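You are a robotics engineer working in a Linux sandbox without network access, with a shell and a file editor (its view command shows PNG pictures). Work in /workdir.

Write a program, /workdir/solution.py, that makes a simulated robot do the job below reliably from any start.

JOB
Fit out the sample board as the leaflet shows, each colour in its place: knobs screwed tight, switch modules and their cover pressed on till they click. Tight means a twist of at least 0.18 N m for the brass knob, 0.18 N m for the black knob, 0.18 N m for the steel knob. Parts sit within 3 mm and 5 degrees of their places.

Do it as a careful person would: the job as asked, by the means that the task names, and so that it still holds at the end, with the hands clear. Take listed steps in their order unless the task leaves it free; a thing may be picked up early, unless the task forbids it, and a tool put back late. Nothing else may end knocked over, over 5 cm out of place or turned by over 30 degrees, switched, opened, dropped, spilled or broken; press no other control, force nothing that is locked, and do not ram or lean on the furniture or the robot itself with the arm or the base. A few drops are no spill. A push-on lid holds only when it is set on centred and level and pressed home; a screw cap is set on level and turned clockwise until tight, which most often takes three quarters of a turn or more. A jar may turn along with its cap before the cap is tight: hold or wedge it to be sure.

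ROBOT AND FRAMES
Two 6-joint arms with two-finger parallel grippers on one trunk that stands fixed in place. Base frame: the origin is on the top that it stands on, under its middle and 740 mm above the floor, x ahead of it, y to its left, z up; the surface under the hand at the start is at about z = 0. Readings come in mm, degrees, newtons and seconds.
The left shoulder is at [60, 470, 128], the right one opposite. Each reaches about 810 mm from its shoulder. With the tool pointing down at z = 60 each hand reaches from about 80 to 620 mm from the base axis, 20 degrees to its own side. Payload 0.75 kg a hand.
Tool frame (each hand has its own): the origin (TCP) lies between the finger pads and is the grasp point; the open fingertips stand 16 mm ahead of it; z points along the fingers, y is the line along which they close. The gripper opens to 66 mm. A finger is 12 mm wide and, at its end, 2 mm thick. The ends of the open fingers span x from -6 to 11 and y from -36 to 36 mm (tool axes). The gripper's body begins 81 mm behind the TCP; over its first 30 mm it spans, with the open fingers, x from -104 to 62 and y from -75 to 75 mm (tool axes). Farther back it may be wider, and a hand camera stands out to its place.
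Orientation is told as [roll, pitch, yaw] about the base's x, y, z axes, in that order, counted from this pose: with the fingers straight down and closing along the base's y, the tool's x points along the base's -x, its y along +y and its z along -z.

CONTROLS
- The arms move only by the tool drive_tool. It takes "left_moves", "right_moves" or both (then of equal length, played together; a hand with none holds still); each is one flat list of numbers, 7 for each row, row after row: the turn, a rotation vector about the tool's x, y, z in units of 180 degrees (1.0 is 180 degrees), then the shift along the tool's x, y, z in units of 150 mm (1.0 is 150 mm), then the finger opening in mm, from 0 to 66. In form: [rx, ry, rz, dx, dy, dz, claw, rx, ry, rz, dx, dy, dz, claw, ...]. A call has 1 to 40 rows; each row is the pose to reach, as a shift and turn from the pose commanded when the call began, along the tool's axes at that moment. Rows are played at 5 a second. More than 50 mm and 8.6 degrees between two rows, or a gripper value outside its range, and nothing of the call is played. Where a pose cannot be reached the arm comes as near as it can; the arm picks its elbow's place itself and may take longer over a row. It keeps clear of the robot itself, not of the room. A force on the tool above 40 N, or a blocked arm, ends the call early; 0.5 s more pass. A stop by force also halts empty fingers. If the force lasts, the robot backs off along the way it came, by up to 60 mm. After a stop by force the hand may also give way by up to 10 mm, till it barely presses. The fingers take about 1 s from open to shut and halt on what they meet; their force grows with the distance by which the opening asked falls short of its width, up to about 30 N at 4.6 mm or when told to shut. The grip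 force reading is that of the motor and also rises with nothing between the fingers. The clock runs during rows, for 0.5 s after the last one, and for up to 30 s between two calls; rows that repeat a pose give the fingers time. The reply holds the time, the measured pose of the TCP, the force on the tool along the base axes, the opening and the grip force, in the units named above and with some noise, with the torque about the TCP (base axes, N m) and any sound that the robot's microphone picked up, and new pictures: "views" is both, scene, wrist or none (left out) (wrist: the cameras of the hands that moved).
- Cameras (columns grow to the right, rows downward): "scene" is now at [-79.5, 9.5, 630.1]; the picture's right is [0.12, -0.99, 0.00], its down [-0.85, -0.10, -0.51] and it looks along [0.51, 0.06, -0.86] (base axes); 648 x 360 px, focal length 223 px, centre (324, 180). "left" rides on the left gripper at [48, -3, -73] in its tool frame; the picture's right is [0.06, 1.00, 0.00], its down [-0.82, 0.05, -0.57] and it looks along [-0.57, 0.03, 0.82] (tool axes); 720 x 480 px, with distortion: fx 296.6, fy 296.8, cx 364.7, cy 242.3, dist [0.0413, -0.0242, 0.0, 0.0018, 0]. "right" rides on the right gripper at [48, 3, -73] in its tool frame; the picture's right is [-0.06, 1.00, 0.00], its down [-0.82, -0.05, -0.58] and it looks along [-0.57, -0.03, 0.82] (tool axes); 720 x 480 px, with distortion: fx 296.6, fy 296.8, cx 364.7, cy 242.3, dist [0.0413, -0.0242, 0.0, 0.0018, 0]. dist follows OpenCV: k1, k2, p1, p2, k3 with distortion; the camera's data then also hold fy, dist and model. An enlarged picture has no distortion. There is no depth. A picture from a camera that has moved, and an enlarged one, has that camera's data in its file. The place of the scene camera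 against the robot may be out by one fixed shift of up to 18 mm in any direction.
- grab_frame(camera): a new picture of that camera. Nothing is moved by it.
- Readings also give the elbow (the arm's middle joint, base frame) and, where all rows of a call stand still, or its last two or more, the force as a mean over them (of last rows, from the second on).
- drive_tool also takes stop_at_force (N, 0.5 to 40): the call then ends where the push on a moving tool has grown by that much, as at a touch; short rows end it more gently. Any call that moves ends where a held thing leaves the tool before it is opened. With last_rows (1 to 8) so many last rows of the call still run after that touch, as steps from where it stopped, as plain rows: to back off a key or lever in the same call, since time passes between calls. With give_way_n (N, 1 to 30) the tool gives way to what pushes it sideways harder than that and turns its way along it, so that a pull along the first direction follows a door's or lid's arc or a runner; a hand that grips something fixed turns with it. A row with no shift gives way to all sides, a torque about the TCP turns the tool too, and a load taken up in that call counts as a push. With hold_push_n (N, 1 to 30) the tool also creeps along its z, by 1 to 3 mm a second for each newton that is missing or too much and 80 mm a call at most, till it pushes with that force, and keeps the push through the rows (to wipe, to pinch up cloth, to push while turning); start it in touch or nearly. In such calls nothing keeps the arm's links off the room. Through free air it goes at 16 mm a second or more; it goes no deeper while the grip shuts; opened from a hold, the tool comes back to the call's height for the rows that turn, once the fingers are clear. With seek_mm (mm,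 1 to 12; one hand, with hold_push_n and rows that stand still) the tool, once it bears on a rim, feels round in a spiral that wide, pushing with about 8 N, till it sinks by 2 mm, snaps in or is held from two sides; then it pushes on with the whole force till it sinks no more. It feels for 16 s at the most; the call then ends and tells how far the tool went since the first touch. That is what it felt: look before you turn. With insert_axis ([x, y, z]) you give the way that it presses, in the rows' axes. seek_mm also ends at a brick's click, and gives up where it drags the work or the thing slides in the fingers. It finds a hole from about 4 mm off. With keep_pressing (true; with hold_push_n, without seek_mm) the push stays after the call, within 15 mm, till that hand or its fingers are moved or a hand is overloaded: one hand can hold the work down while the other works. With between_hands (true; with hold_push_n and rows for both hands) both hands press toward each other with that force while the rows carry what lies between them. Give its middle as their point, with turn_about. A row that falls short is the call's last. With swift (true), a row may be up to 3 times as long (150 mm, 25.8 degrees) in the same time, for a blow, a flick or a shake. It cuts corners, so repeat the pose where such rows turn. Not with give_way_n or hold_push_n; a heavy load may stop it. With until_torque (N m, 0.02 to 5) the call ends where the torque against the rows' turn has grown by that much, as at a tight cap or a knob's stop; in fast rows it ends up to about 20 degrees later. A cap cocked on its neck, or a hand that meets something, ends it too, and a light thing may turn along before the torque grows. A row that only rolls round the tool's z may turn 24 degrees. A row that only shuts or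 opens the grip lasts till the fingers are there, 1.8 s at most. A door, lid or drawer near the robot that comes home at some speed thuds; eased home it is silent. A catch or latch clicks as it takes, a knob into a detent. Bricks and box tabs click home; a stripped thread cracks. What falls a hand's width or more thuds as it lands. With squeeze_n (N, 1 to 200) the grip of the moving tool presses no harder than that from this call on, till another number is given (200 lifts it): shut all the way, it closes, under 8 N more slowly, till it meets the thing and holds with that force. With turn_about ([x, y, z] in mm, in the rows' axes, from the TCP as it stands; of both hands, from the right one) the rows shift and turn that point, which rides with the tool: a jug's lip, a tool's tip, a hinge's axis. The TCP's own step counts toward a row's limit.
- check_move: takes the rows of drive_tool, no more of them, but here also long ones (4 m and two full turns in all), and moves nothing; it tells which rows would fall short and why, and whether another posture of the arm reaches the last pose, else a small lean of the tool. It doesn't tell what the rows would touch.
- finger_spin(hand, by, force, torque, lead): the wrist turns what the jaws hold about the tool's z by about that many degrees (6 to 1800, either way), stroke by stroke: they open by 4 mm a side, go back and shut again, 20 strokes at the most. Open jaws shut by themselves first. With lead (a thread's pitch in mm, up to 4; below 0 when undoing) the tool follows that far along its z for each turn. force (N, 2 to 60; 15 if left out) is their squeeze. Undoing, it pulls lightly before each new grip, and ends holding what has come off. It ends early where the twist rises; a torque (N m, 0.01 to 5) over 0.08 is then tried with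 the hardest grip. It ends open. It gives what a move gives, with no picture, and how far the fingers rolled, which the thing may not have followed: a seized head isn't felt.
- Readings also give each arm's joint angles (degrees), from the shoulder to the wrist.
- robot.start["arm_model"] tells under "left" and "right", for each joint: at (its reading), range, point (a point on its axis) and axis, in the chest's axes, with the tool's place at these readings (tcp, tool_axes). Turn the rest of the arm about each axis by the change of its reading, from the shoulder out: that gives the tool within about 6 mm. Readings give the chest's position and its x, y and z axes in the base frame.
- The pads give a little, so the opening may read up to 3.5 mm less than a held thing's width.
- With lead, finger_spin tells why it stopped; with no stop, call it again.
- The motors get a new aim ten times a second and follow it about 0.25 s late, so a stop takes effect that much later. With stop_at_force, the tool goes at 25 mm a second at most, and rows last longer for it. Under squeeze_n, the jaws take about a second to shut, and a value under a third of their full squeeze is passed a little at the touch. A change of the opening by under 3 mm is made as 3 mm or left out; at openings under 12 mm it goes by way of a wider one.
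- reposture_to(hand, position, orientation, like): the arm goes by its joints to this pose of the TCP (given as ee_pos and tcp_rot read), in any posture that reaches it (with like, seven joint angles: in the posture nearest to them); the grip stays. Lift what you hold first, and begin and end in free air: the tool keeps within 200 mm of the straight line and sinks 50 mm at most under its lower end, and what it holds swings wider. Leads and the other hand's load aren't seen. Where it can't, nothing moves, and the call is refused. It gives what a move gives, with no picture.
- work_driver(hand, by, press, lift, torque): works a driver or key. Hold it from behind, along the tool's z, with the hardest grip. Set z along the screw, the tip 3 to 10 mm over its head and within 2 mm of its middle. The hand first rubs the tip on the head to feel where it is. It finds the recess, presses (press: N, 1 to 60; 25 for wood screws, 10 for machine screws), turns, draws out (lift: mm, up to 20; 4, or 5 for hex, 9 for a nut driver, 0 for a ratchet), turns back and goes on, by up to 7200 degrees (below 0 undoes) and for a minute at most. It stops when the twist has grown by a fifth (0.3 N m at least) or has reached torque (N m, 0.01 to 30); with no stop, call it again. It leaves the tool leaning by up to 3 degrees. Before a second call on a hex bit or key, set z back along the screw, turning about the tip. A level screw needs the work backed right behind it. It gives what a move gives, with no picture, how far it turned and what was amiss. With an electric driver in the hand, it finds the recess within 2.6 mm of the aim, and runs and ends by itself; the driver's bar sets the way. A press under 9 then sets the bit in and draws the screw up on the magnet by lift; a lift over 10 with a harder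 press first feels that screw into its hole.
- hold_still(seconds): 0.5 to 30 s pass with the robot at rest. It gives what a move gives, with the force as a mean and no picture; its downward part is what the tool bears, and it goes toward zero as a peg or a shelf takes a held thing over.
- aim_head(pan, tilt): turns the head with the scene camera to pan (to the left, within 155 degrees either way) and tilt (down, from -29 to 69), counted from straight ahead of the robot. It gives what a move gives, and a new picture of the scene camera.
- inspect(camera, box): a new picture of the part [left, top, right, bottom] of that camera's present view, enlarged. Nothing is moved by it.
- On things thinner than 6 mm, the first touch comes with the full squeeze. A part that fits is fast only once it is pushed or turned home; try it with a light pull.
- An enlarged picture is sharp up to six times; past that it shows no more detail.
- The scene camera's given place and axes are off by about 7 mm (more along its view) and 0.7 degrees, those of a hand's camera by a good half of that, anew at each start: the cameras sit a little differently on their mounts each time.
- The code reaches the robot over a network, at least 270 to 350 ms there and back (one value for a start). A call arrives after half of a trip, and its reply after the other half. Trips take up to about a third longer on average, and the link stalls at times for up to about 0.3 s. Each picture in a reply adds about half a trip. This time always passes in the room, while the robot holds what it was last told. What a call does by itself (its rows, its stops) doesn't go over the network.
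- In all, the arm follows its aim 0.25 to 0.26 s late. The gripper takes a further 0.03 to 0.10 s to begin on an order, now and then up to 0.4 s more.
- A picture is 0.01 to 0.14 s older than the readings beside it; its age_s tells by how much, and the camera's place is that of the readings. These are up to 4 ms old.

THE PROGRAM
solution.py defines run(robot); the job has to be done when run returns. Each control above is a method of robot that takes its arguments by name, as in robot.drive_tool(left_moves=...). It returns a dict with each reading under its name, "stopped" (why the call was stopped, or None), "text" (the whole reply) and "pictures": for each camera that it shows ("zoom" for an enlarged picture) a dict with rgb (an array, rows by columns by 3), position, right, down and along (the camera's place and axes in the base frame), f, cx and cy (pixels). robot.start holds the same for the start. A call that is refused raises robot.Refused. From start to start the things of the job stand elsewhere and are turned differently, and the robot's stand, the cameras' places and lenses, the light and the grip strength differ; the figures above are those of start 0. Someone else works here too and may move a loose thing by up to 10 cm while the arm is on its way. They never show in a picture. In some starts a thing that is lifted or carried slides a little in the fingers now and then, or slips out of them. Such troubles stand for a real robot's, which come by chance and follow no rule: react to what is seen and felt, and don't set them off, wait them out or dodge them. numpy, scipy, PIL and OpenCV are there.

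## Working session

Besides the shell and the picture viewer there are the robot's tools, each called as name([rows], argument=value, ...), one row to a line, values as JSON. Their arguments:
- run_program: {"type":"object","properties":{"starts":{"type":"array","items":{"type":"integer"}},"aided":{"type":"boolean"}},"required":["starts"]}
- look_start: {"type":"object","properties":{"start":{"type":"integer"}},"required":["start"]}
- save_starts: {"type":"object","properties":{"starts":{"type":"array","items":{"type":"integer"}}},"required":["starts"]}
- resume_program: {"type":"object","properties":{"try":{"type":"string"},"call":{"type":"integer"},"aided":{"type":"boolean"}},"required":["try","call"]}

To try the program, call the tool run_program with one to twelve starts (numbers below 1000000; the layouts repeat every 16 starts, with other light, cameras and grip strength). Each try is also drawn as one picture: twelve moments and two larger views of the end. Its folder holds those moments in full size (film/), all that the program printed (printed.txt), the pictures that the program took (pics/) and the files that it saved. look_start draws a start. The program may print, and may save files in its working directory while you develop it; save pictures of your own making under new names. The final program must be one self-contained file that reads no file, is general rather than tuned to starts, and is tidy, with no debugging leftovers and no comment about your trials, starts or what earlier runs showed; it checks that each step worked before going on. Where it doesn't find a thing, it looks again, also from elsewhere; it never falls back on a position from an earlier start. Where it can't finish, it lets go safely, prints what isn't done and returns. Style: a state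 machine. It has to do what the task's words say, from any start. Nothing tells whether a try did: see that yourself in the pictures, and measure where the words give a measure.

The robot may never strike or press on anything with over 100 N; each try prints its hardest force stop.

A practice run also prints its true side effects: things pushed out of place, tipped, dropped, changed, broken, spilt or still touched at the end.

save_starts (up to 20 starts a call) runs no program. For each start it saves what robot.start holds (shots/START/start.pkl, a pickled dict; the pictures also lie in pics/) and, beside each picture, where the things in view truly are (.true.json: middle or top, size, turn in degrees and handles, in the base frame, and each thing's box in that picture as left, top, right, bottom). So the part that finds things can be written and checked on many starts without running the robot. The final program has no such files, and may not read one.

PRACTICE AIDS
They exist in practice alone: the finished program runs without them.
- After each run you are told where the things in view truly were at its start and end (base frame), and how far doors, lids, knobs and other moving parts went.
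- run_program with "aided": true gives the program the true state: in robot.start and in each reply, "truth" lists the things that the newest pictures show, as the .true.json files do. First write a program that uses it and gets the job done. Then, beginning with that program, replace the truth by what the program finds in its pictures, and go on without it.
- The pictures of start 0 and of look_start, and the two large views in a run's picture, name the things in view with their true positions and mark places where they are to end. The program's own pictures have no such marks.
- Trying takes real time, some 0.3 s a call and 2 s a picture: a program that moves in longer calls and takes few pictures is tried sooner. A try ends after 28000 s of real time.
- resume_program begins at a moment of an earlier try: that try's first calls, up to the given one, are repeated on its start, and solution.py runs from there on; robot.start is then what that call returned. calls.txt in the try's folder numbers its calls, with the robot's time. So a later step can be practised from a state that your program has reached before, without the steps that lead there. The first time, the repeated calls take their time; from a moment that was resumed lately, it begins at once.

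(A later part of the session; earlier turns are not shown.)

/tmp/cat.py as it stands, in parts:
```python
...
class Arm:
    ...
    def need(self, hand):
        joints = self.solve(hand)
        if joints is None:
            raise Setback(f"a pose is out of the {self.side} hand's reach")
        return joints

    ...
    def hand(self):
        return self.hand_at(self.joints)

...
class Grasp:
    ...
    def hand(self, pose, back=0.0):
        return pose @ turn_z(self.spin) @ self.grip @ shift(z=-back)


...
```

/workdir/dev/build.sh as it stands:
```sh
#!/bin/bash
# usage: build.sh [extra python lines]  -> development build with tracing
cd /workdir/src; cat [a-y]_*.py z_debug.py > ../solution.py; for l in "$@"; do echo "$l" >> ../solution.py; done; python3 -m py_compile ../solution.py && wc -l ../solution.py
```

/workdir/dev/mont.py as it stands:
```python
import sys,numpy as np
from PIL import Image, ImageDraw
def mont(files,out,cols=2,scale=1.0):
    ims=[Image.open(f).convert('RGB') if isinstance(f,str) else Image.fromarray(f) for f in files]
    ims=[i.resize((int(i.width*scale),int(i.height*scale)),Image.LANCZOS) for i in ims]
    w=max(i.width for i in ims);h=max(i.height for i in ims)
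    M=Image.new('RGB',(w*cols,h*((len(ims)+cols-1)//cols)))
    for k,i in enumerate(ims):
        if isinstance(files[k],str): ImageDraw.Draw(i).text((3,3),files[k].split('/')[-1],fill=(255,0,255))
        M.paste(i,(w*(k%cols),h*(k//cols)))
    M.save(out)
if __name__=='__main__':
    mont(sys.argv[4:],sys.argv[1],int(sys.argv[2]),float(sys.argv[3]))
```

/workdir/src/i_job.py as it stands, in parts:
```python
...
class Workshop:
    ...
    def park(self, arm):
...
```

```bash
cd /workdir; cat src/i_job.py src/z_debug.py; cat dev/load.py
```

```text
# ---------------------------------------------------------------------------------------------
# The job
# ---------------------------------------------------------------------------------------------

PARK = (300.0, 520.0, 280.0)


class Workshop:
    """What is known of the table, and the ways to look at it."""

    def __init__(self, robot):
        self.link = Link(robot)
        self.arms = [Arm(self.link, side) for side in ("left", "right")]
        self.parts = parts_in_order()
        self.board = self.leaflet = self.scene_error = None

    def blocks(self, without=None):
        """Everything that a hand has to keep clear of."""
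        fittings = [Block(self.board @ shift(DOOR_ROW + HOLE_X, y, BOARD_TOP), (7, 7, STUD_TOP - BOARD_TOP))
                    for y in COLUMNS[:3]] + [Block(self.board @ shift(DOOR_ROW, COLUMNS[3]), (94, 46, FRAME_TOP))]
        parts = [Block(self.pose_of(part), part.shape.size) for part in self.parts
                 if part is not without and (part.placed or part.pose is not None)]
        return [board_block(self.board), *fittings, *parts, *leaflet_blocks(self.leaflet), *POLE_BLOCKS, *BASE_BLOCKS]

    def pose_of(self, part):
        return self.board @ part.place if part.placed else part.pose

    def board_edges(self, board, without=None):
        """The edges of the board and of the parts in it, and the blocks that hide some of them."""
        placed = [part for part in self.parts if part.placed and part is not without]
        tops = [part.shape.edges.only(part.shape.edges.point[:, 2] > part.shape.height - 0.1).moved(part.place, 0.4)
                for part in placed if part.shape is not KNOB]
        blocks = [Block(board @ part.place, part.shape.size - [2.6, 2.6, 1.3]) for part in placed]
        blocks += [Block(part.pose, part.shape.size) for part in self.parts
                   if not part.placed and part.pose is not None and part is not without]
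        return Edges.join([BOARD_EDGES] + tops), blocks

    # The scene camera

    def scene_views(self):
        """An overview and six enlarged tiles of the table."""
        pictures = [self.link.call("grab_frame", camera="scene")["pictures"]["scene"]]
        overview = View(pictures[0], camera_pose(pictures[0]))
        size = np.array(overview.rgb.shape[1::-1])
        for x, share in ((560, 0.40), (330, 0.48), (90, 0.56)):
            for y in (310, -310):
                half = np.minimum(share * overview.focal[0] / size[0], 0.5) * size
                middle = np.clip(overview.pixels(np.array([x, y, 10.0])), half, size - half)
                box = [int(value) for value in (*(middle - half), *(middle + half))]
                pictures.append(self.link.call("inspect", camera="scene", box=box)["pictures"]["zoom"])
        error = np.eye(4) if self.scene_error is None else self.scene_error
        return [View(picture, error @ camera_pose(picture)) for picture in pictures]

    def survey(self):
        """Finds the board, the leaflet and the loose parts. Both arms have to be parked."""
        views = self.scene_views()
        first = self.scene_error is None
        edges, _ = self.board_edges(np.eye(4))
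        fit = find_board(TableMap(views), edges, [30, 30, 12, 1, 1, 4] if first else [30, 30, 0.5, 0.1, 0.1, 4])
        dbg('survey board', untwist(fit.pose), fit.support)
        if fit.support < 0.45:
            raise Setback("the board is not to be seen")
        self.board = levelled(fit.pose, 0)
        if first:
            self.scene_error = self.board @ inverse(fit.pose)
            for view in views:
                view.pose = self.scene_error @ view.pose
        self.leaflet = find_leaflet(views, self.leaflet)
        self.table = TableMap(views)
        loose = [part for part in self.parts if not part.placed]
        masks = [board_block(self.board)] + [Block(self.pose_of(part), part.shape.size)
                                             for part in self.parts if part.placed]
        found = sight_parts(self.table, loose, masks, masks[:1] + leaflet_blocks(self.leaflet))
        for part in loose:
            part.pose = found[part].pose if part in found else None
            dbg('  ', part.name, part in found and (untwist(part.pose)[[0, 1, 5]], found[part].score))

    # The hand cameras

    def fit_mounts(self):
        for arm in self.arms:
            pictures, openings = [], []
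            for opening in (26.0, WIDE_OPEN):
                arm.grip(opening, 6)
                pictures.append(arm.picture())
                openings.append(arm.opening)
            mount, support = fit_mount(pictures, openings, arm.nominal_mount)
            dbg('mount', arm.side, untwist(mount @ inverse(arm.nominal_mount)), support)
            if support < 0.5:
                raise Setback(f"the {arm.side} fingers are not to be made out")
            arm.mount = mount

    def calibration_poses(self, arm):
        """Poses from which a hand sees much of the board, from different sides and distances."""
        toward = unit(self.board[:2, 3] - arm.shoulder[:2])
        heading = math.degrees(math.atan2(toward[1], toward[0]))
        spots = [(-70, 70, 170, 0), (-70, 0, 100, 25), (-80, 130, 95, -25), (30, 130, 105, -85), (50, 90, 125, -125)]
        poses = [self.board @ planar(x, arm.sign * y, z, arm.sign * yaw) @ FLIP for x, y, z, yaw in spots]
        poses.append(planar(*(arm.shoulder[:2] + 270 * toward), 150, heading) @ turn_y(-12) @ FLIP)
        for pose in poses:
            for _ in range(8):
                joints = arm.solve(pose)
                if joints is not None and joints[2] > 40 and arm.gaps([joints], self.blocks()).min() > 25:
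                    yield joints
                    break
                pose = shift(*(-20 * unit(pose[:2, 3] - arm.shoulder[:2]))) @ pose

    def calibrate(self):
        """Learns, from views of the board, how each hand's true pose differs from its readings."""
        shots, board = [], self.board
        for arm in self.arms:
            for joints in self.calibration_poses(arm):
                arm.travel(joints, self.blocks())
                view, known = arm.look(), sum(shot[0] is arm for shot in shots)
                if known:
                    moves, blur, sigma = grid(span(18, 2), span(18, 2), span(10, 5), span(3, 1.5)), 4, [15, 15, 15, 3, 3, 3]
                else:
                    moves, blur, sigma = grid(span(48, 4), span(48, 4), span(24, 8), span(9, 3)), 7, [30, 30, 30, 6, 6, 6]
                fit = locate(view, BOARD_EDGES, board, sigma, moves, blur, keep=3 if known else 8)
                dbg('cal', arm.side, untwist(inverse(board) @ fit.pose), fit.support, fit.count, fit.spread(sigma))
                dbg_fit('cal', view, BOARD_EDGES, fit.pose)
                if fit.support > 0.7 and fit.count > 80:
                    shots.append((arm, arm.joints, inverse(fit.pose) @ arm.hand))
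                    board = self.fit_errors(shots)
            if sum(shot[0] is arm for shot in shots) < 3:
                raise Setback(f"the {arm.side} hand does not see the board well enough")
            self.park(arm)
        change = board @ inverse(self.board)
        self.board, self.scene_error = board, change @ self.scene_error
        self.leaflet = None if self.leaflet is None else change @ self.leaflet
        for part in self.parts:
            part.pose = None if part.pose is None else change @ part.pose

    def fit_errors(self, shots):
        """Fits the board's place and each arm's errors to hand poses that were measured against the board."""
        usual = np.r_[[3.0] * 6, 1.5, 1.5, 1.5, 0.15, 0.15, 0.15, 0.7, 0.4, 1.0, 0.25, 0.25, 0.25]

        def residuals(values):
            board, errors = self.board @ planar(values[0], values[1], 0, values[2]), []
            for index, arm in enumerate(self.arms):
                arm.set_errors(values[3 + 18 * index:21 + 18 * index])
            for arm, joints, hand in shots:
                ahead = shift(z=hand[2, 3] - BOARD_TOP)
                errors.append(offset(arm.hand_at(joints) @ ahead, board @ hand @ ahead) / [.6, .6, .6, .15, .15, .15])
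            return np.r_[np.concatenate(errors), values / np.r_[12, 12, 0.7, usual, usual]]

        values = least_squares(residuals, np.zeros(39), loss="soft_l1", f_scale=2.0).x
        dbg('   errors', values[:3], shots[-1][0].errors, np.abs(residuals(values)[:6 * len(shots)]).max())
        residuals(values)
        return self.board @ planar(values[0], values[1], 0, values[2])

    def park(self, arm):
        if not arm.parked:
            joints = arm.unchain(shift(PARK[0], arm.sign * PARK[1], PARK[2]) @ FLIP)
            if self.board is None:
                arm.reposture(joints)
            else:
                arm.travel(joints, self.blocks())
            arm.parked = True

    def see_part(self, view, part, pose, reach=16):
        """Fits a part that lies near pose."""
        shape, others = part.shape, self.blocks(part)
        moves = grid(span(reach, 1.5), span(reach, 1.5), span(8, 4), span(15, 3) if shape.period else [0])
        near = [block for block in others if block.distance(pose[:3, 3]) < 120 and block.pose[2, 3] + block.half[2] > pose[2, 3] + 5]
        fit = locate(view, shape.edges, pose, [10, 10, 4, 0.7, 0.7, 10], moves, 3.5, near)
        dbg('  see', part.name, untwist(inverse(pose) @ fit.pose), fit.support, fit.strength, fit.count)
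        dbg_fit('part', view, shape.edges, fit.pose, near)
        return fit

    def see_held(self, view, arm, wide=False):
        """Updates where the part sits between the fingers."""
        shape, prior = arm.load.shape, arm.hand @ arm.held
        sigma = [3, 0.5, 2, 0.7, 3, 0.7]
        fit = refine([view], shape.edges, prior, prior, sigma, (6, 4, 2.5, 1.5))
        if wide or fit.support < 0.6:
            moves = grid(span(12, 0.7), span(1.4, 0.7), span(6, 1.5), [0])
            fit = max(fit, locate(view, shape.edges, prior, sigma, moves, 3.0), key=lambda one: one.strength)
        dbg('  held', untwist(upright_grip(shape) @ inverse(arm.hand) @ fit.pose), 'change', untwist(inverse(prior) @ fit.pose), fit.support, fit.strength, fit.count)
        dbg_fit('held', view, shape.edges, fit.pose)
        if fit.support > 0.4:
            arm.held = inverse(arm.hand) @ fit.pose
        return fit.support > 0.4

    def see_board(self, view, arm, prior, about, without=None):
        """The board's pose as this arm would have it near the point about (in the board's frame)."""
        edges, blocks = self.board_edges(prior, without)
        if arm.load is not None:
            blocks.append(Block(arm.hand @ arm.held @ shift(z=-1), arm.load.shape.size + 2))
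        edges, start = edges.moved(inverse(about)), prior @ about
        edges = edges.only(np.linalg.norm(edges.point[:, :2], axis=1) < 220)
        sigma = [5, 5, 2, 0.3, 0.3, 1.5]
        fit = locate(view, edges, start, sigma, grid(span(8, 1), span(8, 1), span(3, 3), span(1, 1)), 3.0, blocks)
        dbg('  board', untwist(inverse(start) @ fit.pose), fit.support, fit.count, fit.spread(sigma))
        dbg_fit('board', view, edges, fit.pose, blocks)
        if fit.support < 0.5 or fit.spread(sigma)[:2].max() > 0.8:
            return None
        return fit.pose @ inverse(about)


ENTRY = {STONE: (BOARD_TOP,), DOOR: (STUD_TOP, BOARD_TOP), KNOB: (STUD_TOP,), MODULE: (FRAME_TOP,),
         COVER: (FRAME_TOP + 11, FRAME_TOP)}


class Job(Workshop):
    """The state machine. Each state does one step, checks it, and returns the next state."""

    def __init__(self, robot):
        super().__init__(robot)
        self.part = self.arm = self.grasp = self.stopover = self.local_board = None

    def run(self):
        state = self.prepare
        while state is not None:
            try:
                state = state()
            except Setback as setback:
                print(f"{state.__name__}: {setback}")
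                dbg('SETBACK', state.__name__, setback)
                return

    def prepare(self):
        for arm in self.arms:
            self.park(arm)
        self.link.call("aim_head", pan=0, tilt=58)
        self.fit_mounts()
        self.survey()
        self.calibrate()
        return self.choose

    def place_cost(self, arm, part, spin):
        """How awkward it is for an arm to put a part in its place, gripped at the given spin."""
        grip = self.board @ part.place @ turn_z(spin) @ upright_grip(part.shape)
        hands = [shift(z=height) @ grip for height in (0, ENTRY[part.shape][0] + 25 - part.place[2, 3])]
        blocks = leaflet_blocks(self.leaflet) + POLE_BLOCKS
        cost = awkwardness(arm, hands, min(part.shape.size[1] + 12, WIDE_OPEN), blocks)
        return None if cost is None else cost + (10 if spin else 0)

    def ways_to_place(self, part, pose):
        """Grasps with which an arm can take a part from pose straight to its place."""
        ways = []
        for arm in self.arms:
            costs = {spin: self.place_cost(arm, part, spin) for spin in (0, 180)}
            if any(cost is not None for cost in costs.values()):
                for cost, grasp in ranked_grasps(arm, part.shape, pose, self.blocks(part), False):
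                    more = costs[grasp.spin if part.shape is DOOR else 0]
                    if more is not None:
                        ways.append((cost + more, grasp))
        return sorted(ways, key=lambda pair: pair[0])

    def stopovers(self, part):
        """Level spots where a part can rest for a new grasp, as (cost, pose)."""
        spots = []
        for other in self.parts[:4]:
            if other.placed and part.shape is not STONE:
                spots.append((0.0, self.board @ other.place @ shift(z=STONE.height)))
        if part.shape is STONE:
            spots += [(2.0, self.board @ shift(-12, (a + b) / 2, BOARD_TOP)) for a, b in zip(COLUMNS, COLUMNS[1:])]
        blocks, radius = self.blocks(part), math.hypot(*part.shape.size[:2]) / 2
        places = grid(np.arange(120, 520, 20.0), np.arange(-400, 401, 20.0), [8.0])
        room = np.min([block.distance(places) for block in blocks], 0) - radius
        for aim in ([150, 0], [330, -300], [330, 300]):
            cost = np.linalg.norm(places[:, :2] - aim, axis=1) / 40 + np.maximum(0, 35 - room) / 2 + 1e3 * (room < 14)
            spots += [(3 + cost[i], planar(*places[i, :2], 0, yaw_of(self.board))) for i in np.argsort(cost)[:2]
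                      if cost[i] < 1e3]
        return spots

    def ways_by_stopover(self, part):
        """Grasps that bring a part to a spot from where it can be taken to its place."""
        blocks, ways = self.blocks(part), []
        firsts = [pair for arm in self.arms for pair in ranked_grasps(arm, part.shape, part.pose, blocks, False)[:4]]
        if not firsts or min(cost for cost, _ in firsts) > 15:
            firsts += [pair for arm in self.arms for pair in ranked_grasps(arm, part.shape, part.pose, blocks, True)[:4]]
        for base_cost, spot in self.stopovers(part):
            onward = self.ways_to_place(part, spot)
            for cost, grasp in firsts if onward else ():
                for turn in ((grasp.spin,) if part.shape is DOOR else (0, 180, 90, 270)[:2 if part.shape.period == 180 else 4]):
                    down = spot @ turn_z(turn)
                    hands = [shift(z=height) @ down @ grasp.grip for height in (0, 30)]
                    more = awkwardness(grasp.arm, hands, grasp.opening, blocks)
                    if more is not None:
                        carried = np.linalg.norm(spot[:2, 3] - part.pose[:2, 3]) / 150
                        ways.append((base_cost + cost + more + onward[0][0] + carried + turn / 180, grasp, down))
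        return sorted(ways, key=lambda way: way[0])

    def choose(self):
        """Takes up the next part in the leaflet's order and plans how to move it."""
        self.part = part = next((part for part in self.parts if not part.done), None)
        if part is None or dbg_stop(part):
            return self.finish
        if part.pose is None:
            raise Setback(f"the {part.name} is not to be seen")
        ways = [(cost, grasp, None) for cost, grasp in self.ways_to_place(part, part.pose)]
        if not ways or ways[0][0] > 25:
            ways += [(cost + 20, grasp, spot) for cost, grasp, spot in self.ways_by_stopover(part)]
        for cost, grasp, spot in sorted(ways, key=lambda way: way[0])[:12]:
            arm = grasp.arm
            path = [arm.need(grasp.hand(part.pose, back)) for back in (HOVER, 0)]
            if arm.accepts(arm.glide(arm.joints, path[0], 80)[-30:] + path):
                dbg('CHOOSE', part.name, arm.side, cost, grasp.spin, grasp.lean, grasp.opening, spot is not None and untwist(spot))
                self.arm, self.grasp, self.stopover = arm, grasp, spot
                return self.approach
            dbg('  refused', arm.side, cost, grasp.spin, grasp.lean)
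        raise Setback(f"the {part.name} cannot be reached")

    def approach(self):
        """Brings the open hand over the part and finds the part with the hand's camera."""
        arm, part, grasp = self.arm, self.part, self.grasp
        for other in self.arms:
            if other is not arm:
                self.park(other)
        arm.claw = grasp.opening
        arm.travel(arm.need(grasp.hand(part.pose, HOVER)), self.blocks())
        for _ in range(3):
            fit = self.see_part(arm.look(), part, part.pose)
            if fit.support < 0.5:
                raise Setback(f"the {part.name} is not where it was")
            change = untwist(inverse(part.pose) @ fit.pose)
            part.pose = fit.pose
            if np.linalg.norm(change[:2]) < 10 and abs(change[5]) < 10:
                break
            arm.move(grasp.hand(part.pose, HOVER))
        return self.take

    def take(self):
        """Lowers the fingers beside the part, shuts them and lifts it."""
        arm, part, grasp = self.arm, self.part, self.grasp
        above = grasp.hand(part.pose, part.shape.grip_depth + 7)
        arm.move(above)
        arm.settle(above, 1.2, 1.5, sag=3)
        arm.move(grasp.hand(part.pose), 6)
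        if not arm.settle(grasp.hand(part.pose), 1.0, 1.5) and not arm.settle(grasp.hand(part.pose), 2.5, 3, 0):
            raise Setback(f"the fingers do not get down beside the {part.name}")
        arm.grip(0, 6)
        dbg('  grip', arm.opening, arm.link.last[arm.side + '_gripper_force'])
        if abs(arm.opening - part.shape.size[1] + 1.5) > 4:
            raise Setback(f"the fingers did not shut on the {part.name}")
        slip = untwist(grasp.grip @ inverse(arm.hand) @ part.pose @ turn_z(grasp.spin))
        arm.held = inverse(grasp.grip) @ twist(slip * [1, 0, 1, 0, 1, 0])
        arm.load, part.pose = part, None
        arm.move(arm.hand @ shift(z=-30))
        self.see_held(arm.look(), arm, wide=True)
        return self.bring if self.stopover is None else self.set_down

    def set_down(self):
        """Rests the part on a stopover and lets go of it."""
        arm, part, spot = self.arm, self.part, self.stopover
        arm.travel(arm.need(shift(z=30) @ spot @ inverse(arm.held)), self.blocks())
        view = arm.look()
        self.see_held(view, arm)
        if spot[2, 3] > 5:
            about = inverse(self.board) @ spot
            board = self.see_board(view, arm, self.board, about)
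            if board is None:
                raise Setback("the board is not where it was")
            spot = board @ about
        down = spot @ inverse(arm.held)
        arm.move(shift(z=7) @ down)
        arm.settle(shift(z=7) @ down, 2.0, 1.5, sag=3)
        for depth in (0, 3, 6):
            arm.move(shift(z=-depth) @ down, 3, push=3.0)
            dbg('  set down', offset(arm.hand, down))
            if arm.hand[2, 3] > down[2, 3] - depth - 1.5:
                break
        part.pose = levelled(arm.hand @ arm.held, self.stopover[2, 3])
        self.let_go()
        return self.choose

    def let_go(self, rise=HOVER):
        arm = self.arm
        width, arm.load = arm.opening, None
        arm.play([arm.joints + arm.lead(arm.joints, np.zeros(6))] * 2)
        arm.grip(width + 12)
        start = arm.hand
        arm.move(start @ shift(z=-14), 5, learn=False, rest=0)
        for height in (rise, 0.7 * rise, 0.5 * rise):
            if arm.solve(start @ shift(z=-height)) is not None:
                arm.move(start @ shift(z=-height))
                break
        arm.restore_aim()

    def over_place(self, height, board=None):
        """The hand's pose that holds the part's underside at some height over its place."""
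        arm, part = self.arm, self.part
        spin = self.grasp.spin if part.shape is DOOR else 0
        place = (self.local_board if board is None else board) @ shift(z=height - part.place[2, 3]) @ part.place
        return place @ turn_z(spin) @ inverse(arm.held)

    def sight_place(self):
        view = self.arm.look()
        self.see_held(view, self.arm)
        board = self.see_board(view, self.arm, self.local_board, self.part.place)
        if board is not None:
            self.local_board = board
        return board is not None

    def bring(self):
        """Carries the part over its place and finds the place with the hand's camera."""
        arm, entry = self.arm, ENTRY[self.part.shape][0]
        self.local_board = self.board
        arm.travel(arm.need(self.over_place(entry + 22)), self.blocks())
        if not self.sight_place():
            raise Setback("the board is not where it was")
        return self.insert

    def height(self):
        """How high the underside of the held part is over the table."""
        return (inverse(self.local_board) @ self.arm.hand @ self.arm.held)[2, 3]

    def miss(self):
        return untwist(inverse(self.over_place(self.height()) @ self.arm.held) @ self.arm.hand @ self.arm.held)

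    def enter(self, rim, depth):
        """Lowers the part past a rim; if it comes to rest on the rim, circles with a light push till it drops in."""
        arm = self.arm
        arm.move(self.over_place(rim - depth), 2.0, learn=False)
        dbg('  enter', rim, 'height', self.height(), 'miss', self.miss(), arm.link.last[arm.side + '_contact_force'])
        for radius in (0.0, 1.2, 2.0, 3.0):
            if self.height() < rim - 2.5:
                return True
            hand = self.over_place(self.height())
            turns = np.radians(np.arange(0, 406, 45))
            circling = [shift(radius * math.cos(turn), radius * math.sin(turn)) @ hand for turn in turns] if radius else []
            arm.follow([arm.need(pose) for pose in circling + [hand] for _ in range(2)], push=5.0)
            dbg('  circle', radius, 'height', self.height(), 'miss', self.miss(), arm.link.last[arm.side + '_contact_force'])
        return self.height() < rim - 2.5

    def insert(self):
        """Lines the part up just over its place and lowers it in."""
        arm, part = self.arm, self.part
        rims = ENTRY[part.shape]
        for _ in range(3):
            arm.move(self.over_place(rims[0] + 5), 6)
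            self.sight_place()
            arm.settle(self.over_place(rims[0] + 2.5), 0.45, 0.6, 6, sag=1.2)
            for rim in rims:
                if rim < rims[0]:
                    arm.move(self.over_place(rim + 2.5), 3, learn=False)
                    dbg('  second', self.height(), self.miss())
                if not self.enter(rim, 5.0):
                    break
            else:
                return self.seat
        raise Setback(f"the {part.name} does not go in")

    def seat(self):
        arm, part = self.arm, self.part
        arm.move(self.over_place(part.place[2, 3]), 2.0, push=5.0)
        dbg('  seat', self.height(), self.miss(), arm.link.last[arm.side + '_contact_force'])
        self.let_go()
        part.placed = True
        return self.check

    def check(self):
        arm, part = self.arm, self.part
        view = arm.look()
        board = self.see_board(view, arm, self.local_board, part.place)
        fit = self.see_part(view, part, (self.local_board if board is None else board) @ part.place, 6)
        part.done = True
        return self.choose

    def finish(self):
        for arm in self.arms:
            self.park(arm)


def run(robot):
    Job(robot).run()


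import pickle, traceback, time
np.set_printoptions(precision=2, suppress=True, linewidth=250)
_D = dict(n=0, t=0.0, lines=open('trace.txt', 'w'), fits=[], calls=[], pic=None, job=None)
STOP_AT = None
def _fmt(a):
    if isinstance(a, (float, np.floating)): return f'{a:.2f}'
    if isinstance(a, tuple): return '(' + ' '.join(_fmt(x) for x in a) + ')'
    if isinstance(a, np.ndarray) and a.ndim == 1: return '[' + ' '.join(f'{x:.2f}' for x in a) + ']'
    return str(a)
def dbg(*a):
    _D['lines'].write(f"{_D['n']:4d} {_D['t']:5.0f} " + ' '.join(_fmt(x) for x in a) + '\n'); _D['lines'].flush()
def dbg_stop(part): return STOP_AT is not None and STOP_AT in part.name
def dbg_fit(tag, view, edges, pose, blocks=()):
    _D['fits'].append(dict(tag=tag, n=_D['n'], pic=_D['pic'], cam=view.pose, open=np.packbits(view.open > .5), edges=edges.__dict__, pose=pose,
                           blocks=[(b.pose, b.half) for b in blocks], part=_D['job'].part and _D['job'].part.name))
_call = Link.call
def _logged(self, name, **k):
    r = _call(self, name, **k); _D['n'] += 1; _D['t'] = self.last['time_s']
    for c, p in r.get('pictures', {}).items(): _D['pic'] = dict({a: b for a, b in p.items() if a != 'rgb'}, file=f"{_D['n']:03d}_{c}.png")
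    _D['calls'].append(dict({a: b for a, b in r.items() if a != 'pictures'}, call=name, args=k, n=_D['n']))
    t = r.get('text', '')
    if r.get('stopped') or 'sound' in t or 'heard' in t or name in ('finger_spin',): dbg('   >>', name, r.get('stopped'), r.get('sound'), ' | '.join(l for l in t.split('\n') if not l.startswith(('left_', 'right_', 'chest', 'head', 'time_s')))[:400])
    return r
Link.call = _logged
def run(robot):
    job = _D['job'] = Job(robot)
    try: job.run()
    except Exception: dbg(traceback.format_exc()); print(traceback.format_exc()[-900:])
    finally:
        pickle.dump(dict(fits=_D['fits'], calls=_D['calls'], truth=robot.start.get('truth'), arms=[(a.mount, a.errors, a.trim) for a in job.arms], board=job.board), open('log.pkl', 'wb'))
import glob,pickle,sys,time
_src=''.join(open(f).read() for f in sorted(glob.glob('/workdir/src/[a-y]_*.py')))
open('/tmp/cat.py','w').write(_src)
exec(compile(_src,'/tmp/cat.py','exec'))
from mont import mont
np.set_printoptions(precision=2,suppress=True,linewidth=170)
def log(run): return pickle.load(open(f'/workdir/runs/{run}/log.pkl','rb'))
def pics(run): return [(r,c,p) for r in log(run) for c,p in r.get('pictures',{}).items()]
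def truth(L):
    T={}
    for t in L[0]['truth']:
        n=t['name']
        T[n+'2' if n in T else n]=t
    return T
def draw(view,edges,pose,im=None,col=(0,255,0),blocks=(),k=1):
    if im is None: im=cv2.resize(view.rgb,None,fx=k,fy=k,interpolation=cv2.INTER_CUBIC)
    e=edges.moved(pose); e=e.only(view.visible(e,blocks))
    for u in view.pixels(e.point): cv2.circle(im,tuple(int(v) for v in ((u+.5)*k-.5)*16),14,col,-1,cv2.LINE_AA,4)
    return im
```

```bash
cd /workdir; dev/build.sh "STOP_AT='knob'"; tail -3 solution.py
```

```text
1641 ../solution.py
    finally:
        pickle.dump(dict(fits=_D['fits'], calls=_D['calls'], truth=robot.start.get('truth'), arms=[(a.mount, a.errors, a.trim) for a in job.arms], board=job.board), open('log.pkl', 'wb'))
STOP_AT='knob'
```

run_program(starts=[0,1,4], aided=true)

```text
start 0: the program ran to its end; ended at 148 s after 82 calls; force stops 0; side effects: none; picture: runs/010_start0/film.png
truly, at the start (base frame, mm): marble sample middle [529.0, -302.0, 10.0], turned 63.0 degrees; granite sample middle [140.0, 42.0, 10.0], turned -173.0 degrees; limestone sample middle [177.0, -358.0, 10.0], turned -46.0 degrees; terrazzo sample middle [540.0, -432.0, 10.0], turned -75.0 degrees; blue door sample middle [130.0, 283.0, 9.0], turned 103.0 degrees; white door sample middle [446.0, 315.0, 9.0], turned -105.0 degrees; green door sample middle [264.0, 321.0, 9.0], turned -69.0 degrees; brass knob middle [253.0, 399.0, 13.0], turned -167.0 degrees; black knob middle [396.0, 456.0, 13.0], turned 111.0 degrees; steel knob middle [366.0, 398.0, 13.0], turned 176.0 degrees; switch module middle [289.0, -298.0, 14.0], turned 3.0 degrees; switch module middle [523.0, -131.0, 14.0], turned 163.0 degrees;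 switch cover middle [403.0, -233.0, 5.0], turned 92.0 degrees; sample board middle [360.0, 35.0, 23.0], turned -90.0 degrees; leaflet middle [654.0, 35.0, 133.0], turned -90.0 degrees
truly, at the end (base frame, mm): marble sample middle [154.0, -59.0, 10.0], turned 90.0 degrees; granite sample middle [140.0, 42.0, 10.0], turned -173.0 degrees; limestone sample middle [177.0, -358.0, 10.0], turned -46.0 degrees; terrazzo sample middle [540.0, -432.0, 10.0], turned -75.0 degrees; blue door sample middle [130.0, 283.0, 9.0], turned 103.0 degrees; white door sample middle [446.0, 315.0, 9.0], turned -105.0 degrees; green door sample middle [264.0, 321.0, 9.0], turned -69.0 degrees; brass knob middle [253.0, 399.0, 13.0], turned -167.0 degrees; black knob middle [396.0, 456.0, 13.0], turned 111.0 degrees; steel knob middle [366.0, 398.0, 13.0], turned 176.0 degrees; switch module middle [289.0, -298.0, 14.0], turned 3.0 degrees; switch module middle [523.0, -131.0, 14.0], turned 163.0 degrees; switch cover middle [403.0, -233.0, 5.0], turned 92.0 degrees; sample board middle [360.0, 35.0, 23.0], turned -90.0 degrees
choose: the marble sample cannot be reached

start 1: the program ran to its end; ended at 147 s after 82 calls; force stops 0; side effects: none; picture: runs/010_start1/film.png
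truly, at the start (base frame, mm): marble sample middle [397.0, -199.0, 10.0], turned -50.0 degrees; granite sample middle [148.0, -32.0, 10.0], turned 162.0 degrees; limestone sample middle [209.0, -205.0, 10.0], turned -153.0 degrees; terrazzo sample middle [425.0, -354.0, 10.0], turned -59.0 degrees; blue door sample middle [345.0, 407.0, 9.0], turned 38.0 degrees; white door sample middle [103.0, 68.0, 9.0], turned 3.0 degrees; green door sample middle [307.0, 291.0, 9.0], turned -109.0 degrees; brass knob middle [562.0, 418.0, 13.0], turned -32.0 degrees; black knob middle [412.0, 247.0, 13.0], turned 76.0 degrees; steel knob middle [166.0, 295.0, 13.0], turned -97.0 degrees; switch module middle [473.0, -219.0, 14.0], turned 143.0 degrees; switch module middle [321.0, -235.0, 14.0], turned -145.0 degrees; switch cover middle [261.0, -350.0, 5.0], turned 169.0 degrees; sample board middle [360.0, 35.0, 23.0], turned -90.0 degrees; leaflet middle [604.0, 56.0, 133.0], turned -92.0 degrees
truly, at the end (base frame, mm): marble sample middle [347.0, 32.0, 37.0], turned -90.0 degrees; granite sample middle [148.0, -32.0, 10.0], turned 162.0 degrees; limestone sample middle [209.0, -205.0, 10.0], turned -153.0 degrees; terrazzo sample middle [425.0, -354.0, 10.0], turned -59.0 degrees; blue door sample middle [345.0, 407.0, 9.0], turned 38.0 degrees; white door sample middle [103.0, 68.0, 9.0], turned 3.0 degrees; green door sample middle [307.0, 291.0, 9.0], turned -109.0 degrees; brass knob middle [562.0, 418.0, 13.0], turned -32.0 degrees; black knob middle [412.0, 247.0, 13.0], turned 76.0 degrees; steel knob middle [166.0, 295.0, 13.0], turned -97.0 degrees; switch module middle [473.0, -219.0, 14.0], turned 143.0 degrees; switch module middle [321.0, -235.0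, 14.0], turned -145.0 degrees; switch cover middle [261.0, -350.0, 5.0], turned 169.0 degrees; sample board middle [360.0, 35.0, 23.0], turned -90.0 degrees; leaflet middle [604.0, 56.0, 133.0], turned -92.0 degrees
choose: the marble sample cannot be reached

start 4: the program ran to its end; ended at 151 s after 81 calls; force stops 0; side effects: none; picture: runs/010_start4/film.png
truly, at the start (base frame, mm): marble sample middle [348.0, -282.0, 10.0], turned -9.0 degrees; granite sample middle [500.0, -295.0, 10.0], turned -111.0 degrees; limestone sample middle [356.0, -370.0, 10.0], turned 81.0 degrees; terrazzo sample middle [128.0, -229.0, 10.0], turned 102.0 degrees; blue door sample middle [131.0, 160.0, 9.0], turned 173.0 degrees; white door sample middle [393.0, 234.0, 9.0], turned -87.0 degrees; green door sample middle [362.0, 439.0, 9.0], turned -138.0 degrees; brass knob middle [534.0, 320.0, 13.0], turned -5.0 degrees; black knob middle [172.0, 268.0, 13.0], turned -110.0 degrees; steel knob middle [533.0, 276.0, 13.0], turned -2.0 degrees; switch module middle [412.0, -231.0, 14.0], turned 80.0 degrees; switch module middle [268.0, -335.0, 14.0], turned 6.0 degrees; switch cover middle [222.0, -495.0, 5.0], turned 147.0 degrees; sample board middle [310.0, -15.0, 23.0], turned -90.0 degrees; leaflet middle [587.0, 1.0, 133.0], turned -90.0 degrees
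truly, at the end (base frame, mm): marble sample middle [297.0, -20.0, 37.0], turned 0.0 degrees; granite sample middle [500.0, -295.0, 10.0], turned -111.0 degrees; limestone sample middle [356.0, -370.0, 10.0], turned 81.0 degrees; terrazzo sample middle [128.0, -229.0, 10.0], turned 102.0 degrees; blue door sample middle [131.0, 160.0, 9.0], turned 173.0 degrees; white door sample middle [393.0, 234.0, 9.0], turned -87.0 degrees; green door sample middle [362.0, 439.0, 9.0], turned -138.0 degrees; brass knob middle [534.0, 320.0, 13.0], turned -5.0 degrees; black knob middle [172.0, 268.0, 13.0], turned -110.0 degrees; steel knob middle [533.0, 276.0, 13.0], turned -2.0 degrees; switch module middle [412.0, -231.0, 14.0], turned 80.0 degrees; switch module middle [268.0, -335.0, 14.0], turned 6.0 degrees; switch cover middle [222.0, -495.0, 5.0], turned 147.0 degrees; sample board middle [310.0, -15.0, 23.0], turned -90.0 degrees; leaflet middle [587.0, 1.0, 133.0], turned -90.0 degrees
choose: the marble sample cannot be reached
```

```bash
cd /workdir; cat runs/010_start1/trace.txt; tail -32 runs/010_start0/trace.txt
```

```text
   7    12 mount left [4.64 2.23 -4.27 0.34 -0.09 -0.50] 0.91
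  11    18 mount right [0.18 3.28 3.94 0.32 -0.01 -0.07] 0.92
  18    18 survey board [351.77 28.27 0.11 -0.18 -0.29 -0.58] 1.00
  18    18    marble sample ([385.59 -205.40 40.00] 1.47)
  18    18    granite sample ([138.75 -36.43 71.60] 1.18)
  18    18    limestone sample ([198.46 -210.22 26.05] 1.48)
  18    18    terrazzo sample ([411.55 -360.63 29.96] 1.47)
  18    18    blue door ([340.43 400.39 127.44] 1.49)
  18    18    white door ([95.34 63.57 92.56] 1.48)
  18    18    green door ([301.41 284.41 -19.21] 1.37)
  18    18    brass knob ([557.07 408.19 -0.02] 1.39)
  18    18    black knob ([405.56 239.19 0.00] 1.40)
  18    18    steel knob ([160.41 289.73 -0.02] 1.29)
  18    18    far switch module ([309.01 -240.76 124.54] 1.49)
  18    18    near switch module ([460.56 -226.48 51.54] 1.45)
  18    18    switch cover ([248.19 -354.91 78.76] 1.48)
  18    18   travel left short -112.60 1 0 0
  21    35 cal left [5.50 27.89 -6.54 1.87 3.19 4.33] 0.90 498 [0.08 0.06 0.11 0.06 0.08 0.04]
  21    35    errors [3.98 -1.24 0.06] [-2.80 0.06 -0.17 1.78 -3.08 1.21 -0.06 0.02 -0.12 -0.01 -0.01 -0.00 0.02 0.00 0.05 0.01 -0.03 0.01] 0.07
  21    35   travel left short -42.60 1 0 0
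  24    40 cal left [-1.79 0.59 0.20 0.18 -0.06 0.12] 0.92 480 [0.06 0.04 0.07 0.03 0.06 0.02]
  24    40    errors [10.49 2.72 -0.21] [-1.68 -0.01 -0.09 1.75 -3.17 2.65 -0.15 -0.04 -0.30 -0.02 -0.01 0.01 0.18 -0.05 0.08 0.02 0.05 0.02] 0.44
  24    40   travel left short -37.60 1 0 0
  27    45 cal left [1.48 0.14 -0.20 0.02 -0.12 0.06] 0.92 383 [0.13 0.08 0.14 0.06 0.08 0.05]
  27    45    errors [13.45 4.31 -0.32] [-1.27 0.03 -0.09 1.77 -3.16 3.19 -0.18 -0.06 0.05 -0.01 0.01 0.01 0.22 -0.04 -0.03 0.10 0.06 0.02] 0.54
  27    45   travel left short -26.04 1 0 0
  30    50 cal left [-0.38 0.29 0.74 0.02 -0.18 0.07] 0.94 669 [0.05 0.06 0.07 0.03 0.06 0.02]
  30    50    errors [12.65 3.94 -0.29] [-1.40 0.11 -0.22 1.79 -3.03 3.05 -0.18 -0.06 0.12 -0.05 0.05 0.01 0.38 0.03 -0.06 0.15 0.01 0.02] 0.89
  30    50   travel left short -31.86 1 0 0
  33    55 cal left [-0.44 -0.17 0.06 0.08 0.07 -0.01] 0.99 561 [0.06 0.05 0.08 0.04 0.08 0.03]
  33    55    errors [12.88 3.92 -0.30] [-1.36 0.14 -0.25 1.78 -3.05 3.10 -0.18 -0.06 0.15 -0.05 0.06 0.01 0.47 0.03 -0.08 0.11 0.01 0.02] 0.82
  33    55   travel left short -49.64 1 0 0
  36    62 cal left [0.81 -0.92 -0.24 -0.09 -0.23 0.04] 0.97 744 [0.28 0.39 0.29 0.07 0.08 0.06]
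  36    62    errors [12.62 2.80 -0.27] [-1.45 0.31 -0.34 1.77 -3.11 2.98 -0.18 -0.04 0.48 -0.03 0.05 0.01 0.47 -0.09 -0.63 0.14 0.03 0.02] 1.09
  36    62   travel left short -101.90 1 0 0
  37    66   travel right short -112.60 1 0 0
  40    73 cal right [-4.30 11.71 4.81 1.62 -0.38 0.58] 0.93 594 [0.07 0.05 0.08 0.05 0.08 0.03]
  40    73    errors [11.80 2.20 -0.36] [-0.58 0.26 -0.01 -0.38 1.34 0.09 0.04 0.05 0.06 -0.01 0.00 0.00 -0.01 0.00 -0.03 0.01 0.01 0.00] 1.07
  40    73   travel right short -42.60 1 0 0
  43    78 cal right [-0.47 -0.82 -0.03 -0.13 0.15 -0.10] 0.88 470 [0.07 0.05 0.08 0.04 0.06 0.03]
  43    78    errors [12.38 2.20 -0.28] [-0.62 0.27 -0.03 -0.56 1.30 -0.07 0.02 0.30 -0.02 -0.00 0.00 0.00 0.16 0.03 0.03 -0.04 0.12 -0.00] 1.03
  43    78   travel right short -37.32 1 0 0
  46    84 cal right [-0.02 -0.80 -0.69 -0.10 -0.01 -0.06] 0.96 500 [0.12 0.05 0.12 0.05 0.07 0.04]
  46    84    errors [13.06 2.81 -0.20] [-0.67 0.51 -0.50 -0.53 1.54 -0.22 -0.01 0.20 -0.07 0.01 0.02 -0.00 0.16 0.02 0.06 -0.06 0.08 -0.00] 1.05
  46    84   travel right short -35.52 1 0 0
  49    90 cal right [-0.56 -0.03 0.34 -0.04 0.10 0.06] 0.95 665 [0.05 0.05 0.06 0.03 0.05 0.02]
  49    90    errors [13.17 2.95 -0.19] [-0.67 0.54 -0.54 -0.54 1.50 -0.22 -0.02 0.15 -0.06 0.02 0.03 -0.00 0.22 -0.02 0.06 0.00 0.09 -0.00] 1.06
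  49    90   travel right short -40.99 1 0 0
  52    95 cal right [-0.58 0.34 -0.10 0.04 0.11 0.08] 0.99 624 [0.06 0.04 0.07 0.03 0.06 0.03]
  52    95    errors [13.24 3.00 -0.18] [-0.68 0.55 -0.58 -0.56 1.51 -0.22 -0.02 0.15 -0.14 0.03 0.02 -0.00 0.31 -0.01 0.09 0.01 0.13 -0.00] 1.06
  52    95   travel right short -61.02 1 0 0
  55   101 cal right [-0.06 0.01 1.29 -0.10 -0.14 -0.09] 0.96 805 [0.27 0.37 0.22 0.05 0.07 0.07]
  55   101    errors [12.49 2.44 -0.27] [-0.62 0.34 -0.40 -0.58 1.56 -0.08 0.01 0.19 -0.62 0.05 0.04 0.00 0.42 0.07 0.42 -0.02 0.12 -0.00] 1.04
  55   101   travel right short -97.78 1 0 0
  57   107 CHOOSE marble sample right 30.09 0 (0 0) 66.00 [352.26 28.27 25.40 0.00 0.00 -0.85]
  57   107   travel right short -19.90 1 0 0
  60   113   see marble sample [0.06 -1.12 -1.42 -0.01 -0.12 -0.11] 1.00 1.00 98
  61   115    settle 0 [-0.13 -0.55 0.01 0.05 -0.04 -0.17] [0.05 0.11 -0.18 -0.01 0.12 -0.11]
  62   117    settle 0 [-0.52 -0.51 -1.04 0.06 -0.03 -0.14] [0.03 0.05 -0.32 -0.03 0.32 -0.10]
  63   119    settle 1 [-1.26 -1.22 -1.70 -0.20 0.28 -0.14] [0.03 -0.10 -0.21 -0.02 -0.03 -0.10]
  64   121    settle 2 [0.86 0.61 2.53 0.38 -0.41 -0.04] [0.03 0.42 -0.14 -0.05 0.28 0.01]
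  65   122    settle 3 [-0.21 0.08 0.77 0.06 -0.03 -0.04] [-0.01 0.13 -0.04 -0.03 -0.03 -0.04]
  66   125   grip 49.30 28.00
  69   128   held [-0.42 -0.02 -1.29 0.01 -0.01 0.07] change [0.16 -0.02 -0.34 0.01 -0.16 0.07] 1.00 0.90 78
  69   128   travel right short -2.00 3 0 20
  72   135   held [-0.42 -0.02 -1.33 -0.06 0.13 0.04] change [-0.00 -0.00 -0.04 -0.07 0.14 -0.03] 1.00 0.90 79
  72   135   board [-0.08 0.52 0.16 0.03 0.20 -0.06] 0.92 242 [0.04 0.05 0.05 0.03 0.05 0.02]
  73   137    settle 0 [-0.86 -0.00 0.14 -0.11 0.12 0.01] [-0.06 -0.08 0.18 -0.05 -0.25 -0.05]
  74   139   set down [-0.33 -0.93 0.93 -0.01 0.11 -0.17]
  79   146   refused left 0.02 0 (0 0)
  80   146   refused left 1.48 90 (0 0)
  81   146   refused left 1.52 270 (0 0)
  82   146   refused left 2.98 180 (0 0)
  82   146 SETBACK choose the marble sample cannot be reached
  43    78   travel right short -37.60 1 0 0
  46    84 cal right [-0.66 -0.84 -0.53 -0.09 -0.08 -0.07] 0.88 449 [0.10 0.05 0.12 0.05 0.07 0.04]
  46    84    errors [-1.21 -10.67 0.55] [-0.13 -0.04 0.10 0.58 -1.83 0.39 -0.09 -0.64 -0.28 0.05 0.03 -0.01 0.09 -0.11 0.11 -0.14 0.08 0.00] 1.41
  46    84   travel right short -35.91 1 0 0
  49    90 cal right [-1.00 0.14 0.45 -0.13 0.28 0.14] 0.97 673 [0.05 0.05 0.06 0.03 0.05 0.02]
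  49    90    errors [-0.68 -10.20 0.61] [-0.17 0.02 0.01 0.59 -1.96 0.31 -0.11 -0.72 -0.26 0.07 0.05 -0.02 0.20 -0.13 0.10 0.01 0.11 0.00] 1.42
  49    90   travel right short -43.00 1 0 0
  52    95 cal right [-0.30 0.35 0.34 0.13 0.12 0.10] 0.98 606 [0.06 0.04 0.08 0.04 0.07 0.03]
  52    95    errors [-0.58 -10.06 0.62] [-0.15 0.05 -0.05 0.53 -1.94 0.35 -0.12 -0.77 -0.29 0.07 0.05 -0.02 0.19 -0.10 0.11 -0.01 0.16 0.00] 1.44
  52    95   travel right short -61.22 1 0 0
  55   102 cal right [-0.48 -0.09 0.40 -0.19 -0.11 -0.07] 0.94 753 [0.29 0.43 0.26 0.06 0.08 0.07]
  55   102    errors [-1.32 -10.37 0.52] [-0.07 -0.08 0.01 0.50 -1.85 0.53 -0.09 -0.89 -0.69 0.10 0.08 -0.02 0.28 -0.01 0.48 -0.03 0.14 0.00] 1.46
  55   102   travel right short -100.11 1 0 0
  57   107 CHOOSE marble sample right 27.92 270 (0 0) 66.00 [160.00 -60.00 0.00 0.00 0.00 0.11]
  57   107   travel right short -19.90 1 0 0
  60   113   see marble sample [-0.35 -2.58 -1.69 -0.01 -0.13 -0.07] 1.00 1.00 98
  61   116    settle 0 [-0.14 0.27 -1.86 -0.22 0.06 -0.14] [-0.12 -0.22 0.02 0.20 0.07 -0.32]
  62   118    settle 0 [0.11 0.30 -0.46 -0.06 0.19 0.04] [-0.03 -0.22 0.31 -0.01 -0.28 0.02]
  63   120   grip 49.20 29.80
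  66   123   held [0.38 0.00 0.64 0.08 -0.27 -0.19] change [0.35 0.00 -0.22 0.07 -0.03 -0.19] 1.00 0.87 76
  66   123   travel right short -2.00 3 0 20
  69   132   held [-0.49 -0.03 -3.80 0.11 3.51 -0.08] change [-0.90 -0.04 -4.44 0.03 3.77 0.10] 1.00 0.93 79
  70   135    settle 0 [0.32 -0.37 0.42 -0.13 0.19 -0.18] [0.14 -0.02 0.13 -0.20 -0.27 0.07]
  71   137   set down [-0.01 -2.39 -1.58 -0.12 0.10 -0.29]
  72   139   set down [0.69 0.82 -1.65 0.08 -0.00 -0.28]
  77   145   refused left 0.00 0 (0 0)
  78   145   refused left 1.50 270 (0 0)
  79   145   refused left 4.34 180 (0 0)
  80   145   refused left 8.75 90 (0 0)
  81   145   refused left 10.34 180 (0 0)
  82   145   refused left 14.75 90 (0 0)
  82   145 SETBACK choose the marble sample cannot be reached
```

```bash
cd /workdir; python3 - <<'E'
import pickle
L=pickle.load(open('runs/010_start1/log.pkl','rb'))
for c in L['calls']:
    if c['call']=='check_move': print(c['n'], len(list(c['args'].values())[0])//7, c['text'][:900]); print()
for c in L['calls'][72:79]: print(c['n'],c['call'],c['time_s'] if 'time_s' in c else '', c.get('right_ee_pos'), c.get('right_gripper_width'), c.get('right_contact_force'))
E
```

```text
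57 9 every row is in reach

79 13 left hand would fall short: row 10, 11, 12, 13 (row 10: the arm would meet the other arm; short by 31.0 mm and 0.0 degrees; no clear posture reaches the last pose from here; it does with the tool turned by [-22.0, 20.0, 2.0] degrees about the base axes)

80 18 left hand would fall short: row 15, 16, 17, 18 (row 15: the arm would meet the other arm; short by 37.0 mm and 5.0 degrees; no clear posture reaches the last pose from here; it does with the tool turned by [-22.0, 20.0, 2.0] degrees about the base axes)

81 17 left hand would fall short: row 13, 14, 15, 16, 17 (row 13: the arm would meet the other arm; short by 15.0 mm and 2.0 degrees; no clear posture reaches the last pose from here; it does with the tool turned by [-23.0, 20.0, 2.0] degrees about the base axes)

82 29 left hand would fall short: row 22, 23, 24, 25, 26, 27, 28, 29 (row 22: the arm would meet the other arm; short by 28.0 mm and 7.0 degrees; no clear posture reaches the last pose from here; it does with the tool turned by [-22.0, 20.0, 2.0] degrees about the base axes)

73 drive_tool 137.2 [347.2, 36.6, 62.7] 49.3 [3.9, 5.9, -1.4]
74 drive_tool 139.3 [347.7, 35.6, 56.5] 49.3 [1.0, 1.9, -1.6]
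75 drive_tool 140.5 [347.7, 35.5, 56.6] 49.3 [1.9, 2.3, -1.2]
76 drive_tool 142.3 [347.7, 35.5, 56.0] 61.2 [2.7, 3.8, 0.7]
77 drive_tool 143.9 [346.9, 34.2, 62.6] 61.2 [-2.0, -2.1, -0.7]
78 drive_tool 146.0 [347.8, 35.3, 89.1] 61.2 [-3.6, -5.1, -0.9]
79 check_move  None None None
```

```bash
cd /workdir; python3 - <<'E'
s=open('src/i_job.py').read()
s=s.replace("""            arm = grasp.arm
            path = [arm.need(grasp.hand(part.pose, back))""","""            arm = grasp.arm
            self.park(self.other(arm))
            path = [arm.need(grasp.hand(part.pose, back))""")
s=s.replace("""        for other in self.arms:
            if other is not arm:
                self.park(other)
        arm.claw = grasp.opening""","""        arm.claw = grasp.opening""")
s=s.replace("""    def pose_of(self, part):""","""    def other(self, arm):
        return self.arms[arm is self.arms[0]]

    def pose_of(self, part):""")
open('src/i_job.py','w').write(s)
E
dev/build.sh "STOP_AT='knob'"
```

```text
1642 ../solution.py
```

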